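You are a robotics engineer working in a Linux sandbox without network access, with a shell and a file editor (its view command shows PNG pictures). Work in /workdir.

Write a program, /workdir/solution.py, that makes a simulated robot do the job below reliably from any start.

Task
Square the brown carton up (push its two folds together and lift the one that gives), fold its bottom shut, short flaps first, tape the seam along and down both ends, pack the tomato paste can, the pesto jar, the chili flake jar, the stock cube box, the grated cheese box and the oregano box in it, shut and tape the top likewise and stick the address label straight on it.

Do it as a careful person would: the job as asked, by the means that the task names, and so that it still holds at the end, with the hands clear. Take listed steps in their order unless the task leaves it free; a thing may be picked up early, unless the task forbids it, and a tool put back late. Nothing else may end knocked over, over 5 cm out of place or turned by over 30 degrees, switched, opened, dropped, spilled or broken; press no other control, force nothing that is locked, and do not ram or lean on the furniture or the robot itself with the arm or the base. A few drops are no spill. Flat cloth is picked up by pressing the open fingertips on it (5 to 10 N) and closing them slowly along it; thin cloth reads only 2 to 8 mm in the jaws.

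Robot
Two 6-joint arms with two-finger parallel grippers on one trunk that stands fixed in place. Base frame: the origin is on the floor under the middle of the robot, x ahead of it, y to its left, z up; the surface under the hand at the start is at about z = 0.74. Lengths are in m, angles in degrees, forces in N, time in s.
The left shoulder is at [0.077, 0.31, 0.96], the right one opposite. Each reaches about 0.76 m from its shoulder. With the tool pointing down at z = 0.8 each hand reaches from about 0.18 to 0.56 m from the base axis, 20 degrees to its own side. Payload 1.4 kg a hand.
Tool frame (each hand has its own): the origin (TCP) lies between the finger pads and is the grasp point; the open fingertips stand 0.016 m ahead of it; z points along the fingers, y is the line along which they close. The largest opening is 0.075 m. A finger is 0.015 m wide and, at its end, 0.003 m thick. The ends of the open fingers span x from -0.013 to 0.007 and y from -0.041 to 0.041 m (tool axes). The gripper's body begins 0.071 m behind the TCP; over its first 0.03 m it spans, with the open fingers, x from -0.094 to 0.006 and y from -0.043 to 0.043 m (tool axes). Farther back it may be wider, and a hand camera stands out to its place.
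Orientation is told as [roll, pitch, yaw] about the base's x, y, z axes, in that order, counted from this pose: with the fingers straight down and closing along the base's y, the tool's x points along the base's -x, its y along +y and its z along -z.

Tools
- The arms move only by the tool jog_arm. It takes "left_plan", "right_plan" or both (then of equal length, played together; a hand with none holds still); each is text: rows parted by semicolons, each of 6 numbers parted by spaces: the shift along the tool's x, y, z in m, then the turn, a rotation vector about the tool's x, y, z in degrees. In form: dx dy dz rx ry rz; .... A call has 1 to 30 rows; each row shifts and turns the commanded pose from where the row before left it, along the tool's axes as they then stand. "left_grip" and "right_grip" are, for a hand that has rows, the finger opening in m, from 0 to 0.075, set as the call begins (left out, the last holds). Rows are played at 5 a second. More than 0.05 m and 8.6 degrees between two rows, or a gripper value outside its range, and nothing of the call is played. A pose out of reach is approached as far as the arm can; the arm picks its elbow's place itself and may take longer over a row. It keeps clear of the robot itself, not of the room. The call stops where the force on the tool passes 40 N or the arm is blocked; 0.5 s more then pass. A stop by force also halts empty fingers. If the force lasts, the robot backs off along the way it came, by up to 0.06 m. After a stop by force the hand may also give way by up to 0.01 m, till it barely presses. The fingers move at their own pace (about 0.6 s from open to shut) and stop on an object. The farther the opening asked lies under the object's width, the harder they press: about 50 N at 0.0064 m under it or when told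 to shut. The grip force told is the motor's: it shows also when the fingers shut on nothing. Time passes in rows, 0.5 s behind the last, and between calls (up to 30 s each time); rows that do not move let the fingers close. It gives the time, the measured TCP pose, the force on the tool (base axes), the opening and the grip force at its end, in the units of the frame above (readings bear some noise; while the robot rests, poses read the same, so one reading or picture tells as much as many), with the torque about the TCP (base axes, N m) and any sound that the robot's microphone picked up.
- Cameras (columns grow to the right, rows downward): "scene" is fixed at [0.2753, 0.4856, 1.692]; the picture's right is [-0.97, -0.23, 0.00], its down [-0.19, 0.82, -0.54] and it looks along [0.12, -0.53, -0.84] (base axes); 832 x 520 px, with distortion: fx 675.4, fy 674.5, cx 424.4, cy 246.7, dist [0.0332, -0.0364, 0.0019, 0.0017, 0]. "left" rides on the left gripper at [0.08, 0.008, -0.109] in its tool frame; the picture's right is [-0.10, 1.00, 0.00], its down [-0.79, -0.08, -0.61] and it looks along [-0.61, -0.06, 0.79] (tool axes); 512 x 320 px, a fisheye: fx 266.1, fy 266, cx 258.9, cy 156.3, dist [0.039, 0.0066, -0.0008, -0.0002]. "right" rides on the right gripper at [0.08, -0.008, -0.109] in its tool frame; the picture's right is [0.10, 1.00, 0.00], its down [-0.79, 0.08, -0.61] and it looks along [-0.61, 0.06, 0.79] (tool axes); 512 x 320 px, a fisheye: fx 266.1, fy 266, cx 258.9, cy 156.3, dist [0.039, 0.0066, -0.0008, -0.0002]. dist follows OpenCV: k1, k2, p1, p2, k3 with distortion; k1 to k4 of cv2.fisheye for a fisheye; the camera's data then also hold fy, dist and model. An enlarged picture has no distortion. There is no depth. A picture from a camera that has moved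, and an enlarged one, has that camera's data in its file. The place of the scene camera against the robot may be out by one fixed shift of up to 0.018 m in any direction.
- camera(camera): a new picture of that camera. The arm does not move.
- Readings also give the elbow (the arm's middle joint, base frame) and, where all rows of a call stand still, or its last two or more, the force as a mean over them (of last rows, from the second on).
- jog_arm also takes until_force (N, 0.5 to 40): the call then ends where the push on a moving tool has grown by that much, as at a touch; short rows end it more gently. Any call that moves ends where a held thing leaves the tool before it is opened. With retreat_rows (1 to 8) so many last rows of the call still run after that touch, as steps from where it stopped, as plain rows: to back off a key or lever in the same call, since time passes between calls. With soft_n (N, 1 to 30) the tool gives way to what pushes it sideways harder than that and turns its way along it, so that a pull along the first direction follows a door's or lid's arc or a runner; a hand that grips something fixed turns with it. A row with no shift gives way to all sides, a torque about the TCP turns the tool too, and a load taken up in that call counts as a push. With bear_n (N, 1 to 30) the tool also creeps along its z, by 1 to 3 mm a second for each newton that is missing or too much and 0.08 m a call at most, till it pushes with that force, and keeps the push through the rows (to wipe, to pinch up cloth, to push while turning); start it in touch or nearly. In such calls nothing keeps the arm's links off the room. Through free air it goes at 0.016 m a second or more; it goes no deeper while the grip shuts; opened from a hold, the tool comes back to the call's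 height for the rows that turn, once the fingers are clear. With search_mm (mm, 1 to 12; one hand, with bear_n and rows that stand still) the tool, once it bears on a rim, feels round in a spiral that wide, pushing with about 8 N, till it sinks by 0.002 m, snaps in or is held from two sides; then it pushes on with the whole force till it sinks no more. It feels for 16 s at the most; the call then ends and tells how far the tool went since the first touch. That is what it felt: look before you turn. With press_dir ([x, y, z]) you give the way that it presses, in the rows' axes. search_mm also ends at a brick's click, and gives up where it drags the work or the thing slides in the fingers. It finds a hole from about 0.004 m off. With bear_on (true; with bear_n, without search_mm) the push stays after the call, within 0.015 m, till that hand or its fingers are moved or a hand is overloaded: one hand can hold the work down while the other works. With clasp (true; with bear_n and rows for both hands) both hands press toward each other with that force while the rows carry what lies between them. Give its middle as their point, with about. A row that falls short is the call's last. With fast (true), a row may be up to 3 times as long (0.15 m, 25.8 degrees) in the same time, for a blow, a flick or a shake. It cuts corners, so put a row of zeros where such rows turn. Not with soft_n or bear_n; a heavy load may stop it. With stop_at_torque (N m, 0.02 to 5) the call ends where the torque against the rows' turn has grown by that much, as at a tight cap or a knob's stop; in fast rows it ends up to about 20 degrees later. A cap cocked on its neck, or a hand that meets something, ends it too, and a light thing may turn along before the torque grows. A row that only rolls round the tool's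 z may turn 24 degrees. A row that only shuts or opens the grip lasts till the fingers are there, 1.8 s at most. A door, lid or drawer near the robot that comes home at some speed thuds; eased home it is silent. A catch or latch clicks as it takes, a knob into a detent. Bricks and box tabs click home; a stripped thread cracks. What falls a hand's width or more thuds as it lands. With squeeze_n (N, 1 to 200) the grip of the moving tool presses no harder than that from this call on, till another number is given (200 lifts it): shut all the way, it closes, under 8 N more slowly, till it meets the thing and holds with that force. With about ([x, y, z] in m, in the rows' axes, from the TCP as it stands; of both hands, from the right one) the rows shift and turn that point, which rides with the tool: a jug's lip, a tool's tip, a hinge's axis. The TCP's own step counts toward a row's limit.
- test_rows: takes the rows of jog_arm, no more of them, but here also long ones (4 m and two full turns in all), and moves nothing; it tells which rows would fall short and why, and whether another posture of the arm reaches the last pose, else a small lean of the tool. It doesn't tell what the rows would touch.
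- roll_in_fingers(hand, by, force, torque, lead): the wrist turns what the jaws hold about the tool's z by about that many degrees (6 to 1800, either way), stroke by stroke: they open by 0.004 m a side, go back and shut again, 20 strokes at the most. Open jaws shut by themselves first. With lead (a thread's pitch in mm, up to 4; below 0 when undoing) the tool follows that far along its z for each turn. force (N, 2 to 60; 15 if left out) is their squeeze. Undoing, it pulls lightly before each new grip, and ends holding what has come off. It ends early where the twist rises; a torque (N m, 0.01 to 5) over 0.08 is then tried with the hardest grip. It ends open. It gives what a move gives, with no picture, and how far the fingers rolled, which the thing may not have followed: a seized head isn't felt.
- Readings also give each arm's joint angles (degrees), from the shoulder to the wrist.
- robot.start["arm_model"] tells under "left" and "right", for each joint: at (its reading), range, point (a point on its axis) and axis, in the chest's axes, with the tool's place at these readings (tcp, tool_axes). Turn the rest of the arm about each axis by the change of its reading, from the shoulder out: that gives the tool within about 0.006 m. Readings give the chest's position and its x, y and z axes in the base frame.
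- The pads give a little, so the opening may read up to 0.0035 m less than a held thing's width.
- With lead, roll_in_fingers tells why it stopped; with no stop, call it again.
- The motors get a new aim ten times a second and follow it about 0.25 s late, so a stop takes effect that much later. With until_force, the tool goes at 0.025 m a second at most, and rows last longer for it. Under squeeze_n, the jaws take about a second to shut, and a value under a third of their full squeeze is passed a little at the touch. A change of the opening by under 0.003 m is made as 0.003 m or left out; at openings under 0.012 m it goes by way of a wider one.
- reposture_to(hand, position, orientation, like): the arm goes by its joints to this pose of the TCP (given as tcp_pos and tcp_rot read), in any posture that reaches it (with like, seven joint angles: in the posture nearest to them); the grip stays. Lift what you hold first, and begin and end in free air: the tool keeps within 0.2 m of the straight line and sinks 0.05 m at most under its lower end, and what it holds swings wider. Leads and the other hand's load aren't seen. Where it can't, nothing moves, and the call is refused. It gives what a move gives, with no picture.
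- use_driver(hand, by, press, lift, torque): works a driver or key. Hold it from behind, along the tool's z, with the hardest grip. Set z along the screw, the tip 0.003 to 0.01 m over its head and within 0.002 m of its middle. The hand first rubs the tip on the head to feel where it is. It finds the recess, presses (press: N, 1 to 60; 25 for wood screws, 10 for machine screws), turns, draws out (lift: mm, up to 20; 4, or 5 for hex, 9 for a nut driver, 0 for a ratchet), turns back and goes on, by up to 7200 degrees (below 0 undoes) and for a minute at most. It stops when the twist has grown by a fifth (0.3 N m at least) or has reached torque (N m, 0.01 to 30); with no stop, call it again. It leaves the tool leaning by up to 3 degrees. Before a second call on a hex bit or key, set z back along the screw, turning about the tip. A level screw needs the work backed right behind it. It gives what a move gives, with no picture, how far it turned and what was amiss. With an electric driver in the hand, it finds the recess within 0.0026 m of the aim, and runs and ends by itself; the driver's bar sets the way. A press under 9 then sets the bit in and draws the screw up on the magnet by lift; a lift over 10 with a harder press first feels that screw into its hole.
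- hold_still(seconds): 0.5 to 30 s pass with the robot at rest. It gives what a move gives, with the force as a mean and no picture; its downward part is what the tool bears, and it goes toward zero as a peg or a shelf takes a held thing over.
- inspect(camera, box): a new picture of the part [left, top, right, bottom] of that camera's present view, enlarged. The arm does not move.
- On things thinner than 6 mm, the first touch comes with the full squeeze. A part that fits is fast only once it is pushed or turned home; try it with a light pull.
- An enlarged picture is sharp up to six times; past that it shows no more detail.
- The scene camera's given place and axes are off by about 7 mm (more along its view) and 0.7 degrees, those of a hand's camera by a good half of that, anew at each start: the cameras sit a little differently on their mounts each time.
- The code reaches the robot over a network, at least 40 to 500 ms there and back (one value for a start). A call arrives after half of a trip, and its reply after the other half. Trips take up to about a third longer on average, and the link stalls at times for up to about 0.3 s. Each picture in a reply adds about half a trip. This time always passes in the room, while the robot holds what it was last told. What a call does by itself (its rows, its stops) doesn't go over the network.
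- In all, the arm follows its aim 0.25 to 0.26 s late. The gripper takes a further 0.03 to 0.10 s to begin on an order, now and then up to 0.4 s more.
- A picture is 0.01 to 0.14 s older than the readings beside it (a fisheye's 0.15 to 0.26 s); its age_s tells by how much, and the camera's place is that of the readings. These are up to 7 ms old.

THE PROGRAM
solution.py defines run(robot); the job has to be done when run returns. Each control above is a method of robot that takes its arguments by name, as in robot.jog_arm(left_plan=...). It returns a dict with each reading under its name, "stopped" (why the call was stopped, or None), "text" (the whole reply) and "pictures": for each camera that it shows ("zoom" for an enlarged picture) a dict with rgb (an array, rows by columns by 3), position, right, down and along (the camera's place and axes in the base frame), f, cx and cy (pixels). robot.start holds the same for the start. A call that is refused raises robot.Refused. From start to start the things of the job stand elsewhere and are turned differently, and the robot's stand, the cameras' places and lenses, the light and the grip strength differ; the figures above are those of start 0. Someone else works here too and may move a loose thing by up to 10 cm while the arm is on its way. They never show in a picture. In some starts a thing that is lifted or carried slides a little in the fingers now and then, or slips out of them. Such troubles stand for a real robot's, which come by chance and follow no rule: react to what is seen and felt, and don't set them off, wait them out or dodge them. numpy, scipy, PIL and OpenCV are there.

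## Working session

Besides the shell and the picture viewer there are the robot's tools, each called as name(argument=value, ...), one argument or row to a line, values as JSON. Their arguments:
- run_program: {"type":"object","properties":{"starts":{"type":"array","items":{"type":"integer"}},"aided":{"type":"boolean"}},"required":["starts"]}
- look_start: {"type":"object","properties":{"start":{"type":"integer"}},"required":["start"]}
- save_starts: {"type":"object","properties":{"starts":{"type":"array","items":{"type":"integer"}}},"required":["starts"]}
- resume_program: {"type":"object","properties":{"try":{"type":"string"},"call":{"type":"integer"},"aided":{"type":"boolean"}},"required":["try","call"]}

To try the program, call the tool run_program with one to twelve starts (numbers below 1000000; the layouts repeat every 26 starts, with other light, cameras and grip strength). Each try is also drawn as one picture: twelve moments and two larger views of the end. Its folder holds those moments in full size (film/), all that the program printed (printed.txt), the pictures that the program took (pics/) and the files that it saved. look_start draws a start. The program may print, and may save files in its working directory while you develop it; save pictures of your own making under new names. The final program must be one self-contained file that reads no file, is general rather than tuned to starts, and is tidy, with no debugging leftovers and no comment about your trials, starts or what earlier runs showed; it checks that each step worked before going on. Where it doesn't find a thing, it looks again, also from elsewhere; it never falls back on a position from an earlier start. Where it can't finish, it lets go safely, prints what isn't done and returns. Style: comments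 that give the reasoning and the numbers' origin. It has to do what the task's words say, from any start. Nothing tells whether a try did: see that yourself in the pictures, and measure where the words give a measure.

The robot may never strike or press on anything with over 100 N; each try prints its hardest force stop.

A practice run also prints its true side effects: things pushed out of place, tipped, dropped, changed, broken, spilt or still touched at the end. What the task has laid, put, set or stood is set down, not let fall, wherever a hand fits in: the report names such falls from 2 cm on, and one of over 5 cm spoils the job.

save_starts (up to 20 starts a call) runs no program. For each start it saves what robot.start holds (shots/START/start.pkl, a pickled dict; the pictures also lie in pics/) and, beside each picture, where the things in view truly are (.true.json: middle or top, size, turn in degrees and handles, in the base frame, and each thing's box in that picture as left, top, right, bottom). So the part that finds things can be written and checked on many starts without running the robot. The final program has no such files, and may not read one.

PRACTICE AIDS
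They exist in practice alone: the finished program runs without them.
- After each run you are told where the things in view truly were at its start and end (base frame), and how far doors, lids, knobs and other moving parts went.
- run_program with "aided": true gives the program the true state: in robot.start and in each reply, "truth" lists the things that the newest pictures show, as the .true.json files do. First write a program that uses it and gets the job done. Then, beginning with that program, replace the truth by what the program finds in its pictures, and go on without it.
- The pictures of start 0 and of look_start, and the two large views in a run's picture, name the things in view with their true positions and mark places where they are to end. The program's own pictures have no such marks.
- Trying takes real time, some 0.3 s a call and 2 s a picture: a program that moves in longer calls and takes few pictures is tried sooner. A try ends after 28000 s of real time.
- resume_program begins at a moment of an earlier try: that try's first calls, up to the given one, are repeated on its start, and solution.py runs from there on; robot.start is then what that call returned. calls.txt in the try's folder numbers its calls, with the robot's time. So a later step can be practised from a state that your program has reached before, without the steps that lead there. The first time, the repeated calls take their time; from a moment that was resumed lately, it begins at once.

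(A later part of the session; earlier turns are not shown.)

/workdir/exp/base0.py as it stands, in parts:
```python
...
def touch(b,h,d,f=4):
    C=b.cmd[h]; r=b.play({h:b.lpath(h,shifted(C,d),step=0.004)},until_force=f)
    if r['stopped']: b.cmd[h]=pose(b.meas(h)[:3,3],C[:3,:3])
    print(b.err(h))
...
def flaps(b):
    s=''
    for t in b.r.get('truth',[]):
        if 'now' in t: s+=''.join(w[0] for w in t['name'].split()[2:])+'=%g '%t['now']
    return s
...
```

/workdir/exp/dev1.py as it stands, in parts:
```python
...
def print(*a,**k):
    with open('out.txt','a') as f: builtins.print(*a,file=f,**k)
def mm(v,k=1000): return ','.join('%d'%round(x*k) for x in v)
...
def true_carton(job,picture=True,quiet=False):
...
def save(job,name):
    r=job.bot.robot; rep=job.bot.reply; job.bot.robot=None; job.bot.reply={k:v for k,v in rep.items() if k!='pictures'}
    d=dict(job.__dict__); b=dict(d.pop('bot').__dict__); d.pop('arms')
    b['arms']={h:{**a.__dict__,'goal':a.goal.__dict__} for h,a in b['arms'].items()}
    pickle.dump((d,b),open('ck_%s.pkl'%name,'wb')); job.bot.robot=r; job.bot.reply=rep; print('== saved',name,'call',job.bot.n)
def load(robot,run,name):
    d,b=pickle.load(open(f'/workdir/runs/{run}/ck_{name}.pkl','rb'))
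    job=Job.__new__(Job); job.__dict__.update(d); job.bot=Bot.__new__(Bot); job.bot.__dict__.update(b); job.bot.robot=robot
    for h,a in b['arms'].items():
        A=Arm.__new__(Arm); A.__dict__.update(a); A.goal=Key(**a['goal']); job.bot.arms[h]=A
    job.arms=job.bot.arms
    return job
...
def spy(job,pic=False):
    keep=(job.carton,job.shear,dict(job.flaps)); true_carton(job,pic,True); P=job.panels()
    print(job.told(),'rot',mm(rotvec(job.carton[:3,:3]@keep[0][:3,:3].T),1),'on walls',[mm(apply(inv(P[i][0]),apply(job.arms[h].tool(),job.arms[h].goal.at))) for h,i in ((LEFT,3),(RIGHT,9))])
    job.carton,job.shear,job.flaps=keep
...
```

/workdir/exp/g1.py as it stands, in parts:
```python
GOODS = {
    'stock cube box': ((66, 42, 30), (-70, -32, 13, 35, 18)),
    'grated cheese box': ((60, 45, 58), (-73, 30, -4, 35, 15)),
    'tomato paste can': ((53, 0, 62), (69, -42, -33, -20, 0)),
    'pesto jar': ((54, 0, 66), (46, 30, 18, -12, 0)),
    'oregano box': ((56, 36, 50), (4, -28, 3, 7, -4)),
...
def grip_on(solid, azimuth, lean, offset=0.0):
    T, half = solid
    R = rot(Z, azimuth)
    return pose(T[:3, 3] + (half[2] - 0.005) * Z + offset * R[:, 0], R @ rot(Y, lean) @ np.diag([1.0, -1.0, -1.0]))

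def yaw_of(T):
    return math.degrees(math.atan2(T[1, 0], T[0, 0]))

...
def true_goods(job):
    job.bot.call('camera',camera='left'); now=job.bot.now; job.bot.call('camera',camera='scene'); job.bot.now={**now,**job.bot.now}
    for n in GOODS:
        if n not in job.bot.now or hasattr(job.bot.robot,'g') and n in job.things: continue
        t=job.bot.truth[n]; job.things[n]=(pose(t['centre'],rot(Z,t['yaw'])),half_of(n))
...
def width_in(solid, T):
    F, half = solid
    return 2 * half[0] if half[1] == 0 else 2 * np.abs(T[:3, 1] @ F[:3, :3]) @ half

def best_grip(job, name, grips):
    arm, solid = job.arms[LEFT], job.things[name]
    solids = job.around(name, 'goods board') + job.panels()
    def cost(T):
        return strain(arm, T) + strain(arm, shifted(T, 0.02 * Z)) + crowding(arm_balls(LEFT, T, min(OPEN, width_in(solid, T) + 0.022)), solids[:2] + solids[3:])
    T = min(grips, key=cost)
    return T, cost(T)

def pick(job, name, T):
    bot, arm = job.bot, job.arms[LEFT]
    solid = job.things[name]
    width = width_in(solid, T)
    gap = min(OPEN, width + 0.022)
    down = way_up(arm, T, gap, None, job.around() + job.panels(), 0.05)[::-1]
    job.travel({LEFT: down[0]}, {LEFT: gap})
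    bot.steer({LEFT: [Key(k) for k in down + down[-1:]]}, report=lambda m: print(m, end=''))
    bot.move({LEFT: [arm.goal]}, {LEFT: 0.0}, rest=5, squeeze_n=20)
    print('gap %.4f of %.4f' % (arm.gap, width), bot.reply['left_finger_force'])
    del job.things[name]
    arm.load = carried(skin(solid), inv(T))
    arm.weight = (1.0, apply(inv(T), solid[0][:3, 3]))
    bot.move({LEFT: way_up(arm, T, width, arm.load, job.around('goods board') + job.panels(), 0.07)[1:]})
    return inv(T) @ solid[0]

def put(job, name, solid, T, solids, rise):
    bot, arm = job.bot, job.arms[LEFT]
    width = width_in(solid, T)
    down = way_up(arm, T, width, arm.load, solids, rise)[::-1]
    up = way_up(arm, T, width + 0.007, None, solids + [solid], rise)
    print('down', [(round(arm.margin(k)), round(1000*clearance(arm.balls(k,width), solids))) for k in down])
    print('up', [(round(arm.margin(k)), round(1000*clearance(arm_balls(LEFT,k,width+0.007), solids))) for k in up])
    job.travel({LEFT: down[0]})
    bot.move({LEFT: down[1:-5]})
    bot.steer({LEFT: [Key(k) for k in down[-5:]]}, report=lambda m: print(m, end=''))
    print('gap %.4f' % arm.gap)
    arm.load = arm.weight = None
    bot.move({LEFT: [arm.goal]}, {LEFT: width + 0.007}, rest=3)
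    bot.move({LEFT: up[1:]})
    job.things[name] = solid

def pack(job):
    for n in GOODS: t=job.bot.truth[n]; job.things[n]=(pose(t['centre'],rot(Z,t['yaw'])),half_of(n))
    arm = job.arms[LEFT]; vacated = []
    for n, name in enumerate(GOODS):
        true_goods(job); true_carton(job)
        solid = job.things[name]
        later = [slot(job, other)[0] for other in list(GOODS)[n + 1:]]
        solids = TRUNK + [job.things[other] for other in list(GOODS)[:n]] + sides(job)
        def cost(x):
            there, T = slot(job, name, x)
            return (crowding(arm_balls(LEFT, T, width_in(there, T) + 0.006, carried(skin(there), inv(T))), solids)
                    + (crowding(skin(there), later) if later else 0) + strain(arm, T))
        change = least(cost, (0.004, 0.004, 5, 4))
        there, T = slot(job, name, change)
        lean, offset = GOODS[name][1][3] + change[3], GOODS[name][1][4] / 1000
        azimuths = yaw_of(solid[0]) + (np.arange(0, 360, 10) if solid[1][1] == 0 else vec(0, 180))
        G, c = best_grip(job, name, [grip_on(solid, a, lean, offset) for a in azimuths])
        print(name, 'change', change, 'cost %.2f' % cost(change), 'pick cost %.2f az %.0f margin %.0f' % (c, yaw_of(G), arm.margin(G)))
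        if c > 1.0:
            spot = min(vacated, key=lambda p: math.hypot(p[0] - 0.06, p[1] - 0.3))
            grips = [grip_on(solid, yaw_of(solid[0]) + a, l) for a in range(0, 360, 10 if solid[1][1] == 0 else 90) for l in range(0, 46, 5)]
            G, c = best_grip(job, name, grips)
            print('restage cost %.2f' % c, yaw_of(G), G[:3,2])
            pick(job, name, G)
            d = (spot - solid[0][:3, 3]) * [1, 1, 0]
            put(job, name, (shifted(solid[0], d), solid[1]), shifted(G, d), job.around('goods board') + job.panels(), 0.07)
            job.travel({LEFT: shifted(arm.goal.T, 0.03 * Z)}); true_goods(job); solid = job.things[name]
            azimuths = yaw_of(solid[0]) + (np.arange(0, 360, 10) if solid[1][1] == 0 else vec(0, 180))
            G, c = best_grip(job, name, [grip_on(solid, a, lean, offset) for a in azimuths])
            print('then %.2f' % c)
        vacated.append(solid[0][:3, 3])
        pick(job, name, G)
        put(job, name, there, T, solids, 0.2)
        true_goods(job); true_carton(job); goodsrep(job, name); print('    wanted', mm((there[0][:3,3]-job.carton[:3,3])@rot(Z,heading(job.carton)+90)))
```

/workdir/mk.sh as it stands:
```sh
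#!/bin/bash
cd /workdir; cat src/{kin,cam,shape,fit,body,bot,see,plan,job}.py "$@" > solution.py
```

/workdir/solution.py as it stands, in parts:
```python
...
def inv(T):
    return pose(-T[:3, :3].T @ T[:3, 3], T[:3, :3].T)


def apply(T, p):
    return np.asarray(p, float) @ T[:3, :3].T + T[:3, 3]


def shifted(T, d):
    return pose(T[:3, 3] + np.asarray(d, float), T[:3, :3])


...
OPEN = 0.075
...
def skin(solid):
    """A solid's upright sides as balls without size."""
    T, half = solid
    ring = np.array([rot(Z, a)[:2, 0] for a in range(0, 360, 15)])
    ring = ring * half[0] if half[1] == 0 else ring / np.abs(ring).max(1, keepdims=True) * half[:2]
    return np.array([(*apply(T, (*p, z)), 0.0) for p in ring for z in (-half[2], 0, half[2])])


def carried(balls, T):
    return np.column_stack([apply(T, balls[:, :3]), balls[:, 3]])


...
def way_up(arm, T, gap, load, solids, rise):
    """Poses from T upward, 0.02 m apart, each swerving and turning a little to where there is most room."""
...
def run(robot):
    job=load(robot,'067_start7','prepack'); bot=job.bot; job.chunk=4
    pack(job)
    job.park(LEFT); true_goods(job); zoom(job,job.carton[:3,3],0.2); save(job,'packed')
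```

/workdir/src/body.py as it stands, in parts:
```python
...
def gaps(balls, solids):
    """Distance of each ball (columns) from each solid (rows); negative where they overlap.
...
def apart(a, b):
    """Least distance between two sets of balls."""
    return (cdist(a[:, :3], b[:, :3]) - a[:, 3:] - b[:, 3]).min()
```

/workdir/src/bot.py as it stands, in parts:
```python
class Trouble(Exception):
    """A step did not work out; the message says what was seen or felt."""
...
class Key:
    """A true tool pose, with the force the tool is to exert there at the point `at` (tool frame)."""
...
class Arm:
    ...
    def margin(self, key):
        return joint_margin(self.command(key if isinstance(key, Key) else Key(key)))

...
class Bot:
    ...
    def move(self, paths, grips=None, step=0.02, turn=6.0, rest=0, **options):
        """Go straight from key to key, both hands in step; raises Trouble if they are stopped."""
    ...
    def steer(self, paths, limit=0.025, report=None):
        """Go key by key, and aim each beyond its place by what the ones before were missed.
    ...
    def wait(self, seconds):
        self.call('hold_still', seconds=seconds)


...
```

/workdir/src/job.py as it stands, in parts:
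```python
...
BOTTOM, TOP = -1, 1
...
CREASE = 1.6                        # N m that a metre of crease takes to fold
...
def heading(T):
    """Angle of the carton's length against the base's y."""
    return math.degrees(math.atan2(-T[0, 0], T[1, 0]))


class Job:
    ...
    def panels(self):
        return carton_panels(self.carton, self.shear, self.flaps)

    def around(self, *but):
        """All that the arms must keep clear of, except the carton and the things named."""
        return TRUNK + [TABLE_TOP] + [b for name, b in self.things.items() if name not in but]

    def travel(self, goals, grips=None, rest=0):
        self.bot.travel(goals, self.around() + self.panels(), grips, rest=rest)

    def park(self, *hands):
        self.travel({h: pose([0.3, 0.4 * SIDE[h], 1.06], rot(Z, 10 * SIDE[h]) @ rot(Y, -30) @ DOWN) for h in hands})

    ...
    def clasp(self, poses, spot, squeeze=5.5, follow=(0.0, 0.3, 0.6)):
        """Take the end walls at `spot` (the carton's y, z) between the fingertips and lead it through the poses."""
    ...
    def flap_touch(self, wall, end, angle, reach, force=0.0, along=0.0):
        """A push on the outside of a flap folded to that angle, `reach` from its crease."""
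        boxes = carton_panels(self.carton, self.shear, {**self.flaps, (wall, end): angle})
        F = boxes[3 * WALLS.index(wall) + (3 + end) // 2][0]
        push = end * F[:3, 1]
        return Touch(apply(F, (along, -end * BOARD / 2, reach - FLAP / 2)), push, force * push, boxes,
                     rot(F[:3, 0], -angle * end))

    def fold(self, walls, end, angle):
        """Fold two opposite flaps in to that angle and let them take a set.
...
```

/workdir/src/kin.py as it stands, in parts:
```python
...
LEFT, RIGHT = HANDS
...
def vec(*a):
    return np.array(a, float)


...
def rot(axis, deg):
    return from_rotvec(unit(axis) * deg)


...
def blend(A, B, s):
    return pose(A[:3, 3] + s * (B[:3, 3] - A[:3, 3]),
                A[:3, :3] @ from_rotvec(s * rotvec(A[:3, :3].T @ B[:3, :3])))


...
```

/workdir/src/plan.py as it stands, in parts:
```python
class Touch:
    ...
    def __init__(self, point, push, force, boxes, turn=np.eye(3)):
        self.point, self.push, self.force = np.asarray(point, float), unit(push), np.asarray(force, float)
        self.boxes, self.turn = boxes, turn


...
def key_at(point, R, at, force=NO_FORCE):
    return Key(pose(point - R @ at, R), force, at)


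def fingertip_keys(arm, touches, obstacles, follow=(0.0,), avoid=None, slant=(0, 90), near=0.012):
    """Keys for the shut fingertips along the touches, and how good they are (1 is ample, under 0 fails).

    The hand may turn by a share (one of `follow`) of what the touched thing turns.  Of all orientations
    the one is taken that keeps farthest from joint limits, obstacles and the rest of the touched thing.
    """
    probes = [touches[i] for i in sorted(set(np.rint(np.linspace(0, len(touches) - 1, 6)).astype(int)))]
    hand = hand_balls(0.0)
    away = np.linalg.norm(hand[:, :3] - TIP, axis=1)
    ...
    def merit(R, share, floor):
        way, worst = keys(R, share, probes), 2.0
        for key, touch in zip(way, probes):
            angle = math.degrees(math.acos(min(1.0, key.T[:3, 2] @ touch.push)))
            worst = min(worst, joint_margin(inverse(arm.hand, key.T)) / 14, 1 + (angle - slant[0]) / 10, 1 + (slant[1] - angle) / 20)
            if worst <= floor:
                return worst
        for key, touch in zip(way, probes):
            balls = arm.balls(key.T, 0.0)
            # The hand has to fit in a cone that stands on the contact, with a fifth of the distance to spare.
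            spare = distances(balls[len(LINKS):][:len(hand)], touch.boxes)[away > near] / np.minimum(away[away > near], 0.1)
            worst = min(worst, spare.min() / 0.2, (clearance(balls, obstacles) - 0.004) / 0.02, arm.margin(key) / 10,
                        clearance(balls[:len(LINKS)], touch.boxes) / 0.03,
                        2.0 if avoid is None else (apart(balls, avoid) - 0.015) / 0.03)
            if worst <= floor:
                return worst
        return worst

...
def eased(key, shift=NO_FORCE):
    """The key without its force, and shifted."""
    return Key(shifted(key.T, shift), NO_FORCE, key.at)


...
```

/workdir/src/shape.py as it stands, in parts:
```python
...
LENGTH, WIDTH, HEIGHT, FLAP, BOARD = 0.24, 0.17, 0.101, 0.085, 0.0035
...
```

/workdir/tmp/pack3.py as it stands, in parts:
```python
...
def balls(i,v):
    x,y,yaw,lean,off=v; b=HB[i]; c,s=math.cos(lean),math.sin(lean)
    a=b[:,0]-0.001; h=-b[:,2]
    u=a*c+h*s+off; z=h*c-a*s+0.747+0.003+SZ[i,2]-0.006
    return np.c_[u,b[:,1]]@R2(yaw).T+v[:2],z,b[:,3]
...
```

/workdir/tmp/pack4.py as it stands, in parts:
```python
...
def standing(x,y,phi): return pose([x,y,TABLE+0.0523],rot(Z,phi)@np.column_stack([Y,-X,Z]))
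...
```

View /workdir/runs/068_start7/film.png

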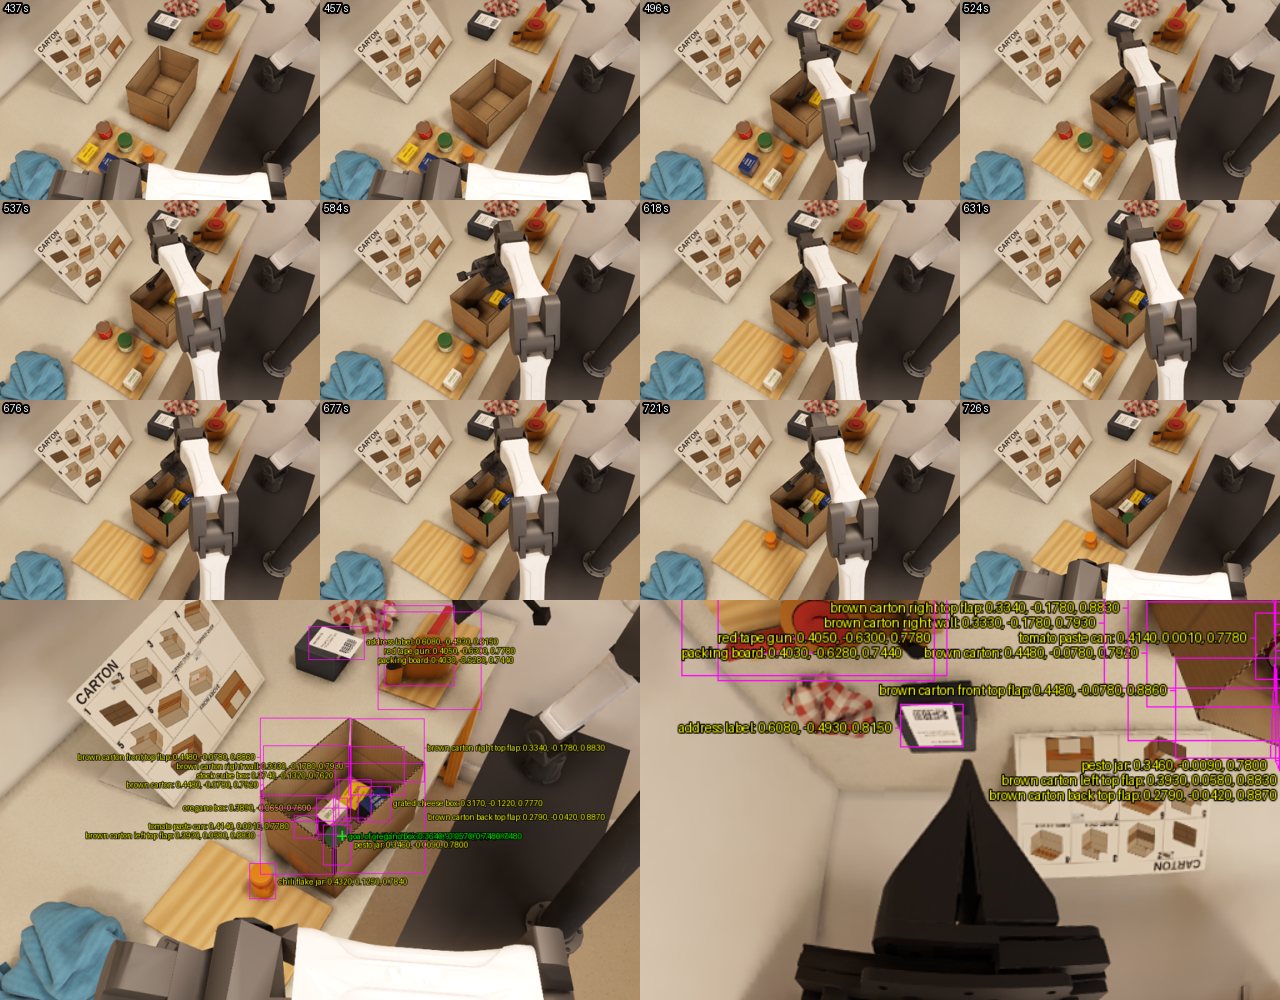

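```bash
cd /workdir; python3 - <<'E'
s=open('exp/g1.py').read()
s=s.replace("def pack(job):\n    for n in GOODS: t=","def pack(job,first=0):\n    for n in list(GOODS)[first:]: t=").replace("    for n, name in enumerate(GOODS):\n","    for n, name in list(enumerate(GOODS))[first:]:\n")
s+='''

HEEL = vec(-0.095, 0, -0.042)
def close_top(job):
    bot = job.bot; u = job.carton[:3, 0] * np.sign(job.carton[1, 0]); ahead = np.cross(u, Z)
    far = 'back' if job.carton[:3, 1] @ ahead > 0 else 'front'; near = 'front' if far == 'back' else 'back'
    top = job.carton[:3, 3] + (HEIGHT / 2 - BOARD / 2) * Z
    at = (vec(-0.005, 0, 0.016) + HEEL) / 2
    R = rot(Z, heading(job.carton) + 90) @ rot(Y, -32.8) @ np.diag([1.0, -1.0, -1.0])
    def holder(h, f=0.0): return key_at(top - 0.028 * ahead + 0.003 * u + h * Z, R, at, -f * Z)
    print('holder margin', [job.arms[RIGHT].margin(holder(h)) for h in (0, 0.05, 0.11)], mm(gaps(job.arms[RIGHT].balls(holder(0).T, 0), job.panels()).min(1)))
    job.travel({RIGHT: holder(0.11).T}, {RIGHT: 0.0})
    bot.move({RIGHT: [holder(0.05)]})
    bot.steer({RIGHT: [holder(0.045), holder(0.03, 3), holder(0.015, 5.5), holder(0, 7), holder(-0.004, 7.5)]}, report=lambda m: print(m, end=''))
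    spy(job, True)
    job.flaps['left', TOP] = job.flaps['right', TOP] = 92
    reach = 0.066
    angles = vec(0, 4, 9, 16, 25, 35, 45, 56, 67, 78, 90)
    moments = CREASE * LENGTH * np.interp(angles, (0, 10, 50), (0, 0.65, 1))
    def plan(hand, wall, s, avoid, upto=len(angles)):
        along = s * np.sign((job.flap_touch(wall, TOP, 0, reach, along=1).point - job.flap_touch(wall, TOP, 0, reach).point) @ u)
        touches = [job.flap_touch(wall, TOP, a, reach, m / reach, along) for a, m in zip(angles, moments)]
        for t in touches[:upto]: t.avoid = avoid
        keys, merit = fingertip_keys(job.arms[hand], touches, job.around(), (0, 0.3, 0.6), slant=(-20, 90), near=0.025)
        print(hand, 'merit', merit, keys[0].T[:3, 2], keys[-1].T[:3, 2])
        if merit < 0: raise Trouble('cannot follow')
        return keys, touches
    kl, tl = plan(LEFT, far, 0.03, job.arms[RIGHT].balls(), 7)
    job.travel({LEFT: eased(kl[0], -0.016 * tl[0].push).T}, {LEFT: 0.0})
    bot.steer({LEFT: kl[:7]}, report=lambda m: print(m, end=''))
    spy(job, True); job.flaps[far, TOP] = 45
    bot.move({RIGHT: [holder(0.01), holder(0.1)]}); job.park(RIGHT); spy(job, True)
    bot.steer({LEFT: kl[7:]}, report=lambda m: print(m, end='')); job.flaps[far, TOP] = 90
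    bot.move({LEFT: [Key(kl[-1].T, -12 * Z, kl[-1].at)]})
    spy(job, True)
    kr, tr = plan(RIGHT, near, -0.02, job.arms[LEFT].balls())
    job.travel({RIGHT: eased(kr[0], -0.016 * tr[0].push).T})
    bot.steer({RIGHT: kr}, report=lambda m: print(m, end='')); spy(job, True)
    bot.wait(9)
    for h, k, t in ((LEFT, kl, tl), (RIGHT, kr, tr)):
        bot.move({h: [eased(a) for a in k[:5:-1]] + [eased(k[6], -0.016 * t[6].push)]})
    job.flaps[far, TOP] = job.flaps[near, TOP] = 53
'''
open('exp/g1.py','w').write(s)
s=open('src/plan.py').read()
s=s.replace("self.boxes, self.turn = boxes, turn","self.boxes, self.turn, self.avoid = boxes, turn, None")
s=s.replace("follow=(0.0,), avoid=None, slant","follow=(0.0,), slant").replace("2.0 if avoid is None else (apart(balls, avoid) - 0.015) / 0.03","2.0 if touch.avoid is None else (apart(balls, touch.avoid) - 0.012) / 0.02")
open('src/plan.py','w').write(s)
E
cat > exp/f8.py <<'E'
def run(robot):
    job=load(robot,'068_start7','packed'); bot=job.bot; job.chunk=4
    pack(job,5); job.park(LEFT)
    for n in GOODS: job.things.pop(n)
    T=job.carton
    job.clasp([blend(T,standing(0.42,-0.11,27,TOP),s) for s in np.linspace(0,1,6)],(0,0.0),12)
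    job.park(LEFT,RIGHT); true_carton(job); save(job,'full')
    _wait=bot.wait; bot.wait=lambda s:[_wait(30) for i in range(3)]
    job.fold(('left','right'),TOP,107); del bot.wait
    job.park(LEFT,RIGHT); true_carton(job); save(job,'short')
    close_top(job)
    job.park(LEFT,RIGHT); true_carton(job); save(job,'long')
E
./mk.sh exp/dev1.py exp/g0.py exp/g1.py exp/f8.py; python3 dry.py 7; sed "s/\['0,0,0'\]//g" tmp/dry/out.txt | grep "merit\|margin" | cut -c1-170
```

```text
dry ok, robot time 109, cpu 14
chili flake jar change [-0.    -0.003  0.905  0.613] cost 0.95 pick cost 0.09 az -169 margin 44
left merit 1.451549414083526 [ 0.438 -0.671 -0.598] [ 0.68  -0.426 -0.597] [ 0.007 -0.003  0.016]
right merit 1.4254607050172177 [ 0.215  0.659 -0.721] [ 0.07   0.69  -0.721] [0.007 0.003 0.016]
left merit 1.6044846660464853 [ 0.32  -0.938 -0.132] [ 0.212 -0.747 -0.63 ]
right merit 1.3165962426057691 [ 0.071  0.733 -0.676] [ 0.071  0.733 -0.676]
holder margin [np.float64(36.17317119958635), np.float64(26.53631921502332), np.float64(14.188313074812854)] 74,98,26,50,94,-6,24,96,13,62,93,-9
left merit 1.0847890228895014 [ 0.025 -0.913 -0.408] [ 0.229 -0.809 -0.541]
right merit 1.9080637281536008 [ 0.369  0.662 -0.652] [ 0.044  0.497 -0.867]
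```

resume_program(
  try="068_start7",
  call=393,
  aided=true,
)

```text
start 7: the program crashed; ended at 774 s after 25 calls; force stops 2, the hardest at 41 N; side effects: parcel pesto is still touched; picture: runs/069_start7/film.png
truly, at the start (base frame, m): brown carton middle [0.451, -0.115, 0.742], turned -85.0 degrees; tomato paste can middle [0.545, 0.136, 0.78], turned 83.0 degrees; brown carton inside top [0.407, -0.119, 0.828], turned -85.0 degrees; pesto jar middle [0.447, 0.14, 0.782], turned 88.0 degrees; chili flake jar middle [0.349, 0.143, 0.784], turned 93.0 degrees; stock cube box middle [0.548, 0.236, 0.764], turned 87.0 degrees; grated cheese box middle [0.45, 0.24, 0.778], turned 92.0 degrees; oregano box middle [0.352, 0.243, 0.774], turned 86.0 degrees; address label middle [0.608, -0.493, 0.815], turned -89.0 degrees; brown carton front bottom flap middle [0.357, -0.123, 0.742], turned to 0.0 degrees (shut 90.0, open 0.0); brown carton left bottom flap middle [0.358, -0.088, 0.749], turned to 0.0 degrees (shut 90.0, open 0.0); brown carton back bottom flap middle [0.373, -0.293, 0.752], turned to 0.0 degrees (shut 90.0, open 0.0); brown carton left wall middle [0.448, -0.08, 0.749], turned to 2.0 degrees (shut 90.0, open 0.0); brown carton back wall middle [0.467, -0.284, 0.752], turned to 178.0 degrees (shut 90.0, open 0.0); brown carton left top flap middle [0.537, -0.072, 0.749], turned to 0.0 degrees (shut 90.0, open 0.0); brown carton front top flap middle [0.544, -0.106, 0.742], turned to 0.0 degrees (shut 90.0, open 0.0)
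truly, at the end (base frame, m): brown carton middle [0.451, -0.066, 0.792], turned -105.0 degrees; tomato paste can middle [0.428, 0.027, 0.778], turned -141.0 degrees; brown carton inside top [0.367, -0.044, 0.748], turned -105.0 degrees; pesto jar middle [0.441, 0.135, 0.782], turned 82.0 degrees; chili flake jar middle [0.312, -0.042, 0.778], turned -40.0 degrees; stock cube box middle [0.392, -0.054, 0.759], turned 78.0 degrees; grated cheese box middle [0.342, 0.029, 0.777], turned 78.0 degrees; oregano box middle [0.436, 0.227, 0.774], turned 96.0 degrees; address label middle [0.608, -0.493, 0.815], turned -89.0 degrees; brown carton right wall middle [0.334, -0.165, 0.792], turned to 87.7 degrees (shut 90.0, open 0.0); brown carton right top flap middle [0.334, -0.165, 0.882], turned to -0.3 degrees (shut 90.0, open 0.0); brown carton left wall middle [0.398, 0.071, 0.792], turned to 87.7 degrees (shut 90.0, open 0.0); brown carton left top flap middle [0.398, 0.071, 0.882], turned to -0.1 degrees (shut 90.0, open 0.0); goods board middle [0.448, 0.19, 0.744], turned 88.0 degrees; brown carton right bottom flap middle [0.344, -0.123, 0.745], turned to 89.7 degrees (shut 90.0, open 0.0); brown carton left bottom flap middle [0.388, 0.029, 0.745], turned to 89.7 degrees (shut 90.0, open 0.0)
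truly, parts that move: brown carton front bottom flap turns from 90 (shut) to 0 (open) degrees: 0 at the start, 0 to 90.1 on the way, 90 at the end; brown carton left bottom flap turns from 90 (shut) to 0 (open) degrees: 0 at the start, 0 to 89.9 on the way, 89.7 at the end; brown carton back bottom flap turns from 90 (shut) to 0 (open) degrees: 0 at the start, 0 to 90 on the way, 90 at the end; brown carton left wall turns from 90 (shut) to 0 (open) degrees: 2 at the start, 2 to 87.7 on the way, 87.7 at the end; brown carton back wall turns from 90 (shut) to 0 (open) degrees: 178 at the start, 92.3 to 178 on the way, 92.3 at the end; brown carton left top flap turns from 90 (shut) to 0 (open) degrees: 0 at the start, -0.1 to 0 on the way, -0.1 at the end; brown carton front top flap turns from 90 (shut) to 0 (open) degrees: 0 at the start, -1.5 to 0.7 on the way, -1.3 at the end; brown carton right top flap turns from 90 (shut) to 0 (open) degrees: -0 at the start, -0.4 to -0 on the way, -0.3 at the end
Traceback (most recent call last):
  File "solution.py", line 1621, in run
    job.clasp([blend(T,standing(0.42,-0.11,27,TOP),s) for s in np.linspace(0,1,6)],(0,0.0),12)
    ~~~~~~~~~^^^^^^^^^^^^^^^^^^^^^^^^^^^^^^^^^^^^^^^^^^^^^^^^^^^^^^^^^^^^^^^^^^^^^^^^^^^^^^^^^
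  File "solution.py", line 1188, in clasp
    self.travel({h: eased(keys[h][0], 0.016 * out[h]).T for h in HANDS}, {h: 0.0 for h in HANDS})
    ~~~~~~~~~~~^^^^^^^^^^^^^^^^^^^^^^^^^^^^^^^^^^^^^^^^^^^^^^^^^^^^^^^^^^^^^^^^^^^^^^^^^^^^^^^^^^
  File "solution.py", line 1056, in travel
    self.bot.travel(goals, self.around() + self.panels(), grips, rest=rest)
    ~~~~~~~~~~~~~~~^^^^^^^^^^^^^^^^^^^^^^^^^^^^^^^^^^^^^^^^^^^^^^^^^^^^^^^^
  File "solution.py", line 706, in travel
    raise Trouble(stopped)
<run_path>.Trouble: stopped in row 11 (left hand): the force on the tool passed its limit at 40 N (the readings are from after the stop); the commanded pose is now the measured one
```

```bash
cd /workdir; tail -3 runs/068_start7/calls.txt | cut -c1-150; head -3 runs/069_start7/calls.txt | cut -c1-200; sed -n '390,396p' runs/069_start7/calls.txt | cut -c1-120;  cut -c1-200 runs/069_start7/out.txt | head -12
```

```text
391 724.9 s camera
392 725.2 s camera
393 725.5 s inspect
1 2.1 s jog_arm
2 7.3 s jog_arm
3 7.5 s camera
390 723.3 s camera
391 723.6 s camera
392 723.9 s camera
393 724.2 s inspect
394 724.5 s camera
395 724.8 s camera
396 725.1 s camera
true carton 367,-44,792 phi -15.2 moved 3,13,-1 [-0.  -0.3 -1. ] res 0.0006 396 t724 C451,-66,792 y-105 t90 ftf=-1.3 | l d=0,1,1 | r d=0,0,-2  sh88
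chili flake jar change [-0.004 -0.003  3.173  2.25 ] cost 1.58 pick cost 0.77 az -179 margin 46
['-1,2,-11']['-1,1,0']['-2,1,-2']['-3,13,11']['-5,20,7']gap 0.0432 of 0.0420 16.5
down [(26, 55), (27, 49), (27, 48), (27, 43), (26, 38), (25, 33), (24, 27), (21, 11), (24, 10), (25, 8), (35, 0)]
up [(35, 7), (32, 12), (22, 23), (23, 27), (24, 30), (26, 35), (26, 41), (26, 48), (26, 56), (26, 66), (26, 80)]
['-6,4,-16']['-3,2,-3']['-1,1,0']['0,2,0']['4,-3,16']gap 0.0004
true carton 367,-44,792 phi -15.2 moved 0,0,0 [-0.1  0.1  0. ] res 0.0007 416 t764 C451,-66,792 y-105 t90 ftf=-1.3 | l d=0,-1,-20 | r d=1,0,-2  sh88
    chili flake jar in carton -13,53,-14 foot 0.743 yaw 65 tilt 0 fresh True
    wanted -19,24,-10
left merit 1.3831066830872836 [ 0.096 -0.689 -0.719] [ 0.245 -0.651 -0.719] [ 0.007 -0.003  0.016]
right merit 1.4932635789610271 [ 0.438  0.584 -0.684] [ 0.146  0.715 -0.684] [0.007 0.003 0.016]
```

View /workdir/runs/069_start7/film.png

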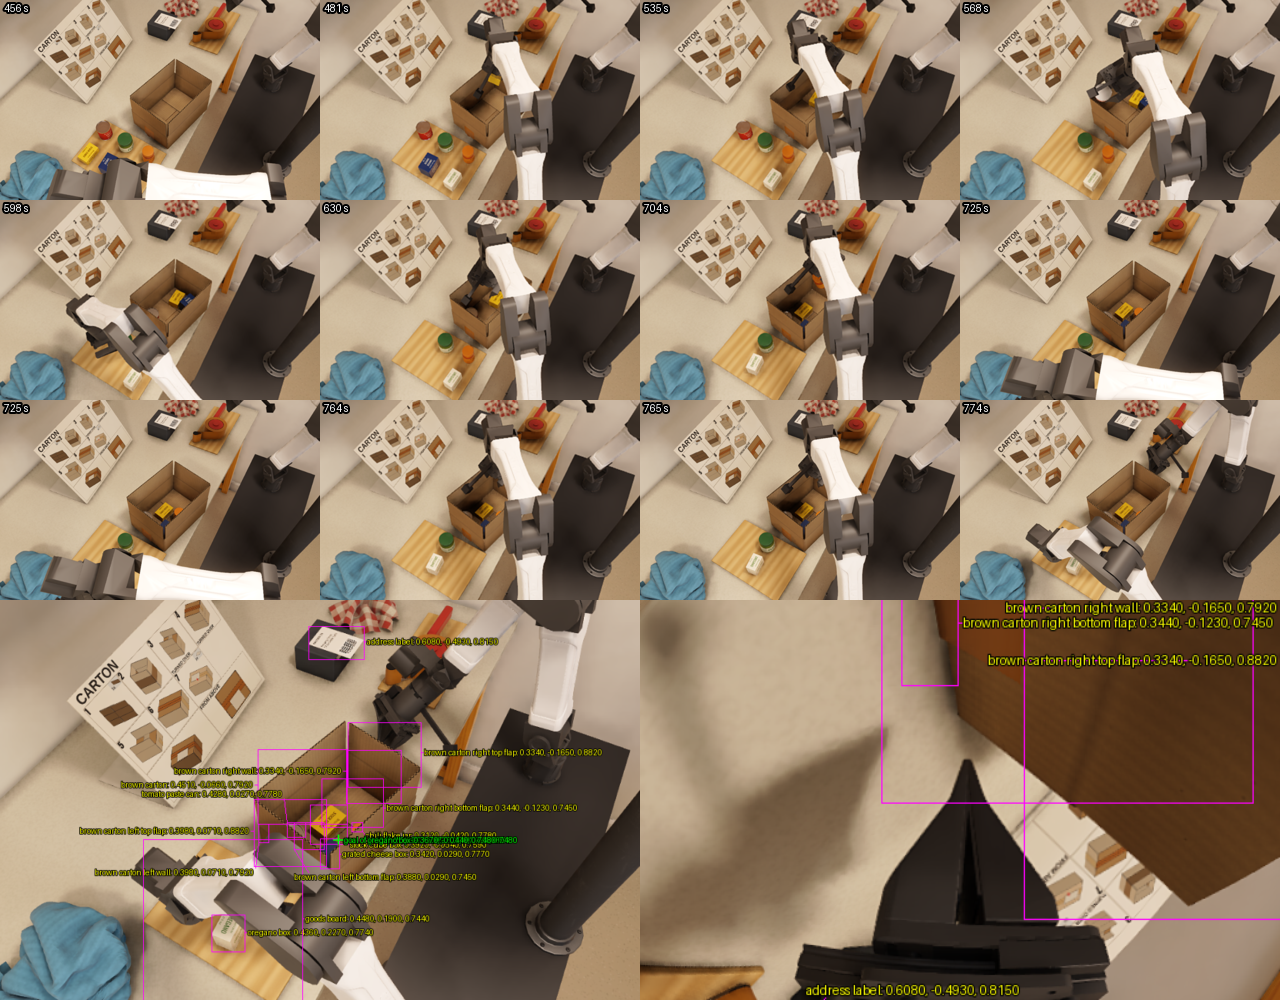

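```bash
cd /workdir; python3 - <<'E'
s=open('exp/g1.py').read()
a=s.index('def pick('); b=s.index('def put(')
s=s[:a]+'''def pick(job, name, choose):
    bot, arm = job.bot, job.arms[LEFT]
    for attempt in range(6):
        solid = job.things[name]
        T, c = best_grip(job, name, choose(solid))
        print('pick cost %.2f az %.0f margin %.0f' % (c, yaw_of(T), arm.margin(T)))
        if c > 1.0:
            return None
        width = width_in(solid, T)
        gap = min(OPEN, width + 0.022)
        down = way_up(arm, T, gap, None, job.around() + job.panels(), 0.866 - T[2, 3])[::-1]
        job.travel({LEFT: down[0]}, {LEFT: gap})
        before = dict(job.things); true_goods(job)
        if max(np.linalg.norm(before[n][0][:3, 3] - job.things[n][0][:3, 3]) for n in GOODS) > 0.004:
            print('moved'); continue
        bot.move({LEFT: down[1:-2]})
        bot.steer({LEFT: [Key(k) for k in down[-2:]]}, report=lambda m: print(m, end=''))
        bot.move({LEFT: [arm.goal]}, {LEFT: 0.0}, rest=5, squeeze_n=20)
        print('gap %.4f of %.4f' % (arm.gap, width), bot.reply['left_finger_force'])
        if abs(arm.gap - width) < 0.004:
            break
        bot.move({LEFT: [arm.goal]}, {LEFT: gap}, rest=4); bot.move({LEFT: down[::-1]}); true_goods(job)
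    del job.things[name]
    arm.load = carried(skin(solid), inv(T))
    arm.weight = (1.0, apply(inv(T), solid[0][:3, 3]))
    bot.move({LEFT: way_up(arm, T, width, arm.load, job.around('goods board') + job.panels(), 0.09)[1:]})
    return solid, T

'''+s[b:]
a=s.index('        azimuths = yaw_of(solid[0]) + (np.arange'); b=s.index('        put(job, name, there, T, solids, 0.2)')
s=s[:a]+'''        def direct(solid): return [grip_on(solid, yaw_of(solid[0]) + a, lean, offset) for a in range(0, 360, 10 if solid[1][1] == 0 else 180)]
        def any_grip(solid): return [grip_on(solid, yaw_of(solid[0]) + a, l) for a in range(0, 360, 10 if solid[1][1] == 0 else 90) for l in range(0, 46, 5)]
        print(name, 'cost %.2f' % cost(change))
        got = pick(job, name, direct)
        if got is None:
            spot = min(vacated, key=lambda p: math.hypot(p[0] - 0.06, p[1] - 0.3))
            solid, G = pick(job, name, any_grip)
            d = (spot - solid[0][:3, 3]) * [1, 1, 0]
            put(job, name, (shifted(solid[0], d), solid[1]), shifted(G, d), job.around('goods board') + job.panels(), 0.07)
            got = pick(job, name, direct)
        vacated.append(got[0][0][:3, 3])
'''+s[b:]
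open('exp/g1.py','w').write(s)
s=open('exp/f8.py').read().replace("'068_start7','packed'","'067_start7','prepack'").replace("pack(job,5)","pack(job)")
open('exp/f8.py','w').write(s)
E
./mk.sh exp/dev1.py exp/g0.py exp/g1.py exp/f8.py; python3 dry.py 7 2>&1 | tail -3; wc -l solution.py
```

```text
dry ok, robot time 540, cpu 70
1633 solution.py
```

resume_program(
  try="067_start7",
  call=247,
  aided=true,
)

```text
start 7: the program ran to its end; ended at 1016 s after 276 calls; force stops 0; side effects: none; picture: runs/070_start7/film.png
truly, at the start (base frame, m): brown carton middle [0.451, -0.115, 0.742], turned -85.0 degrees; tomato paste can middle [0.545, 0.136, 0.78], turned 83.0 degrees; brown carton inside top [0.407, -0.119, 0.828], turned -85.0 degrees; pesto jar middle [0.447, 0.14, 0.782], turned 88.0 degrees; chili flake jar middle [0.349, 0.143, 0.784], turned 93.0 degrees; stock cube box middle [0.548, 0.236, 0.764], turned 87.0 degrees; grated cheese box middle [0.45, 0.24, 0.778], turned 92.0 degrees; oregano box middle [0.352, 0.243, 0.774], turned 86.0 degrees; address label middle [0.608, -0.493, 0.815], turned -89.0 degrees; brown carton front bottom flap middle [0.357, -0.123, 0.742], turned to 0.0 degrees (shut 90.0, open 0.0); brown carton left bottom flap middle [0.358, -0.088, 0.749], turned to 0.0 degrees (shut 90.0, open 0.0); brown carton back bottom flap middle [0.373, -0.293, 0.752], turned to 0.0 degrees (shut 90.0, open 0.0); brown carton left wall middle [0.448, -0.08, 0.749], turned to 2.0 degrees (shut 90.0, open 0.0); brown carton back wall middle [0.467, -0.284, 0.752], turned to 178.0 degrees (shut 90.0, open 0.0); brown carton left top flap middle [0.537, -0.072, 0.749], turned to 0.0 degrees (shut 90.0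, open 0.0); brown carton front top flap middle [0.544, -0.106, 0.742], turned to 0.0 degrees (shut 90.0, open 0.0)
truly, at the end (base frame, m): brown carton middle [0.438, -0.091, 0.792], turned -60.0 degrees; tomato paste can middle [0.36, -0.055, 0.778], turned -95.0 degrees; brown carton inside top [0.363, -0.135, 0.748], turned -60.0 degrees; pesto jar middle [0.316, -0.112, 0.78], turned -1.0 degrees; chili flake jar middle [0.425, 0.072, 0.761], turned -95.0 degrees; stock cube box middle [0.426, -0.182, 0.762], turned 132.0 degrees; grated cheese box middle [0.378, -0.213, 0.776], turned 115.0 degrees; oregano box middle [0.387, -0.12, 0.768], turned -56.0 degrees; address label middle [0.608, -0.493, 0.815], turned -89.0 degrees; brown carton back top flap middle [0.292, -0.185, 0.886], turned to 0.4 degrees (shut 90.0, open 0.0); brown carton right top flap middle [0.405, -0.208, 0.852], turned to 72.8 degrees (shut 90.0, open 0.0); brown carton right wall middle [0.427, -0.243, 0.792], turned to 87.7 degrees (shut 90.0, open 0.0); brown carton back wall middle [0.292, -0.185, 0.792], turned to 92.3 degrees (shut 90.0, open 0.0); red tape gun middle [0.405, -0.63, 0.778], turned 90.0 degrees; brown carton front top flap middle [0.429, -0.097, 0.885], turned to 15.1 degrees (shut 90.0, open 0.0); brown carton right bottom flap middle [0.404, -0.207, 0.745], turned to 89.7 degrees (shut 90.0, open 0.0)
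truly, parts that move: brown carton front bottom flap turns from 90 (shut) to 0 (open) degrees: 0 at the start, 0 to 90.1 on the way, 90 at the end; brown carton left bottom flap turns from 90 (shut) to 0 (open) degrees: 0 at the start, 0 to 89.9 on the way, 89.7 at the end; brown carton back bottom flap turns from 90 (shut) to 0 (open) degrees: 0 at the start, 0 to 90 on the way, 90 at the end; brown carton left wall turns from 90 (shut) to 0 (open) degrees: 2 at the start, 2 to 87.7 on the way, 87.7 at the end; brown carton back wall turns from 90 (shut) to 0 (open) degrees: 178 at the start, 92.3 to 178 on the way, 92.3 at the end; brown carton left top flap turns from 90 (shut) to 0 (open) degrees: 0 at the start, 0 to 106.6 on the way, 88.1 at the end; brown carton front top flap turns from 90 (shut) to 0 (open) degrees: 0 at the start, 0 to 37.4 on the way, 15.1 at the end; brown carton right top flap turns from 90 (shut) to 0 (open) degrees: -0 at the start, -0 to 108.5 on the way, 72.8 at the end
```

```bash
cd /workdir; grep -v "^down\|^up" runs/070_start7/out.txt | awk '/chili flake jar cost/{f=1} f' | cut -c1-200; grep -c moved runs/070_start7/out.txt; grep "^moved\|gap 0.00" runs/070_start7/out.txt | cut -c1-100
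```

```text
chili flake jar cost 0.95
pick cost 0.03 az -157 margin 53
['-1,1,2']['1,-1,1']gap 0.0000 of 0.0420 28.9
pick cost 0.03 az -157 margin 53
['-1,0,1']['1,0,1']gap 0.0000 of 0.0420 0.0
pick cost 0.03 az -157 margin 53
['-1,1,2']['1,0,1']gap 0.0000 of 0.0420 26.0
pick cost 0.03 az -157 margin 53
['-1,0,2']['1,0,1']gap 0.0000 of 0.0420 22.4
pick cost 0.03 az -157 margin 53
['-2,1,2']['1,-1,1']gap 0.0000 of 0.0420 35.0
pick cost 0.03 az -157 margin 53
['0,0,2']['0,0,1']gap 0.0000 of 0.0420 19.1
['0,0,4']['1,1,0']['-1,0,0']['0,0,0']['1,0,-2']gap 0.0640
true carton 364,-57,793 phi -14.2 moved 0,0,0 [0. 0. 0.] res 0.0006 447 t802 C448,-78,792 y-104 t90 btf=0.8 ftf=0.7 | l d=0,2,0 | r d=0,0,-2  sh88
    chili flake jar in carton 194,-22,-9 foot 0.749 yaw 17 tilt 0 fresh True
    wanted -16,24,-11
left merit 1.4515494141015324 [ 0.438 -0.671 -0.598] [ 0.68  -0.426 -0.597] [ 0.007 -0.003  0.016]
right merit 1.425460705031788 [ 0.215  0.659 -0.721] [ 0.07   0.69  -0.721] [0.007 0.003 0.016]
felt {'left': np.float64(-0.005376083055265605), 'right': np.float64(-0.0014805439233249002)}
454 t821 C487,-74,794 y-73 t90 bbf=89.8 lbf=89.8 rbf=89.8 | l d=-3,0,0 | r d=-5,-1,-4  sh88
455 t822 C495,-73,794 y-66 t90 bbf=89.8 lbf=89.8 rbf=89.8 | l d=-1,1,0 | r d=-5,-1,-4  sh88
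true carton 416,-109,793 phi 24.4 moved -4,1,1 [-0.2  0.3 -2.6] res 0.0006 458 t827 C496,-73,792 y-66 t90 btf=0.8 | l d=2,2,1 | r d=1,1,-1  sh88
== saved full call 458
left merit 1.6452346780289022 [ 0.252 -0.96  -0.121] [ 0.153 -0.771 -0.619]
right merit 1.3012957602034945 [ 0.031  0.761 -0.648] [ 0.031  0.761 -0.648]
['0,2,4', '1,-1,-5'] 460 t836 C496,-73,792 y-66 t90 btf=0.8 ftf=0.7 rbf=89.8 rtf=2.3 | l d=0,2,4 | r d=1,-1,-5  sh88
['1,-1,2', '0,-1,0'] 461 t838 C496,-73,792 y-66 t90 btf=0.8 ftf=0.7 lbf=89.8 ltf=3.6 rtf=6.5 | l d=1,0,5 | r d=1,-2,-4  sh88
['0,0,2', '-1,1,2'] 462 t838 C496,-73,792 y-66 t90 btf=0.8 ftf=0.7 lbf=89.7 ltf=7.7 rtf=12.3 | l d=1,0,7 | r d=0,-1,-2  sh88
['0,0,3', '2,0,0'] 463 t839 C495,-73,793 y-66 t90 btf=0.8 ftf=0.7 lbf=89.7 ltf=14.1 rtf=16.5 | l d=1,0,9 | r d=2,-1,-3  sh88
['1,-2,3', '0,-1,-1'] 464 t840 C496,-73,792 y-66 t90 btf=0.8 ftf=0.7 lbf=89.7 ltf=23 rtf=23.3 | l d=2,-2,11 | r d=1,-2,-4  sh88
['1,-2,4', '0,-1,-1'] 465 t841 C496,-73,792 y-66 t90 btf=0.8 ftf=0.7 lbf=89.7 ltf=30.1 rtf=30.2 | l d=3,-3,15 | r d=1,-2,-4  sh88
['1,-1,0', '0,-1,0'] 466 t842 C495,-73,792 y-66 t90 btf=0.8 ftf=0.7 lbf=89.7 ltf=39.7 rtf=37.8 | l d=4,-4,14 | r d=1,-3,-4  sh88
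['1,-1,0', '0,0,0'] 467 t843 C495,-73,792 y-66 t90 btf=0.8 ftf=0.7 lbf=89.7 ltf=48.5 rtf=47.3 | l d=4,-4,14 | r d=0,-3,-4  sh88
['1,-1,-1', '0,0,0'] 468 t844 C495,-73,792 y-66 t90 btf=0.7 ftf=0.7 lbf=89.7 ltf=59.2 rtf=56.6 | l d=5,-5,12 | r d=0,-3,-4  sh88
['0,1,-2', '0,0,1'] 469 t845 C495,-73,792 y-66 t90 lbf=89.7 ltf=68.3 rtf=64.7 | l d=4,-4,11 | r d=1,-3,-3  sh88
['-5,4,-8', '0,0,0'] 470 t846 C495,-73,792 y-66 t90 lbf=89.7 ltf=83.8 rtf=75.5 | l d=-1,0,3 | r d=0,-2,-3  sh88
['-2,3,-4', '0,0,1'] 471 t847 C495,-73,792 y-66 t90 lbf=89.7 ltf=90.7 rtf=84.7 | l d=-2,2,1 | r d=0,-2,-2  sh88
['-2,2,-3', '0,0,-1'] 472 t848 C495,-73,792 y-66 t90 lbf=89.7 ltf=100.7 rbf=89.7 rtf=96.8 | l d=-3,3,-1 | r d=0,-2,-3  sh88
['1,-1,2', '0,-1,-2'] 473 t849 C495,-73,792 y-66 t90 lbf=89.7 ltf=106.6 rbf=89.7 rtf=107.4 | l d=-2,2,1 | r d=0,-3,-5  sh88
true carton 416,-109,792 phi 24.5 moved 0,0,-1 [ 0.2 -0.2  0.1] res 0.0006 479 t949 C495,-73,792 y-66 t90 rtf=65 | l d=0,-1,1 | r d=1,0,-3  sh88
== saved short call 479
holder margin [np.float64(39.08689500040397), np.float64(29.440950259382014), np.float64(17.00721773765386)] 74,98,27,50,94,-6,24,96,13,62,93,-11
['1,-1,-2']['1,-1,-3']['0,-2,-1']['0,-2,-2']['0,-1,0']487 t959 C495,-73,792 y-66 t90 bbf=90 lbf=89.7 ltf=95.6 | l d=0,-1,2 | r d=1,-5,-7  sh88 rot 0,0,0 on walls ['-127,-386,256', '-24,129,44']
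left merit 1.1235340015155746 [-0.058 -0.923 -0.38 ] [ 0.142 -0.832 -0.536]
['0,2,1']['-1,0,1']['-1,0,2']['1,1,1']['2,-1,-1']['5,1,-3']['3,-1,-1']496 t970 C486,-74,792 y-64 t90 bbf=90 ftf=37.4 lbf=89.7 ltf=95.9 | l d=9,2,0 | r d=-3,-7,-7  sh88 rot 0,0,2 on walls ['-50,95,98',
499 t976 C458,-75,792 y-59 t90 fbf=90 ftf=20.9 lbf=89.7 ltf=88.2 rtf=77.5 | l d=-2,4,-5 | r d=0,1,-3  sh88 rot 0,0,7 on walls ['-68,99,93', '-215,-66,249']
['-7,7,-10']['3,4,-4']['5,0,1']['9,0,6']505 t981 C439,-84,792 y-57 t90 bbf=90 fbf=90 ftf=15.3 lbf=89.7 ltf=88.1 rtf=73 | l d=-4,22,-29 | r d=-1,1,-3  sh88 rot 0,0,8 on walls ['-84,83,23', '-197,-62,25
right merit 1.859944192628027 [ 0.379  0.644 -0.665] [ 0.044  0.491 -0.87 ]
['1,1,-3']['6,1,4']['6,1,6']['3,1,2']['2,-1,-1']['-1,-1,-3']['-3,-1,-4']['-5,-2,-4']['-5,-2,-3']['-6,-2,-4']['-6,-2,-3']518 t997 C439,-84,792 y-57 t90 fbf=90 ftf=15.2 ltf=88.1 rtf=72.9 | l d=-6,24,-31
true carton 363,-135,793 phi 30.5 moved -53,-26,0 [ 0.2 -0.1  6. ] res 0.0008 523 t1016 C438,-91,792 y-60 t90 ftf=15.1 rbf=89.7 rtf=72.8 | l d=0,1,2 | r d=0,0,-2  sh88
== saved long call 523
15
['-1,1,2']['1,-1,1']gap 0.0000 of 0.0420 28.9
['-1,0,1']['1,0,1']gap 0.0000 of 0.0420 0.0
['-1,1,2']['1,0,1']gap 0.0000 of 0.0420 26.0
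['-1,0,2']['1,0,1']gap 0.0000 of 0.0420 22.4
['-2,1,2']['1,-1,1']gap 0.0000 of 0.0420 35.0
['0,0,2']['0,0,1']gap 0.0000 of 0.0420 19.1
```

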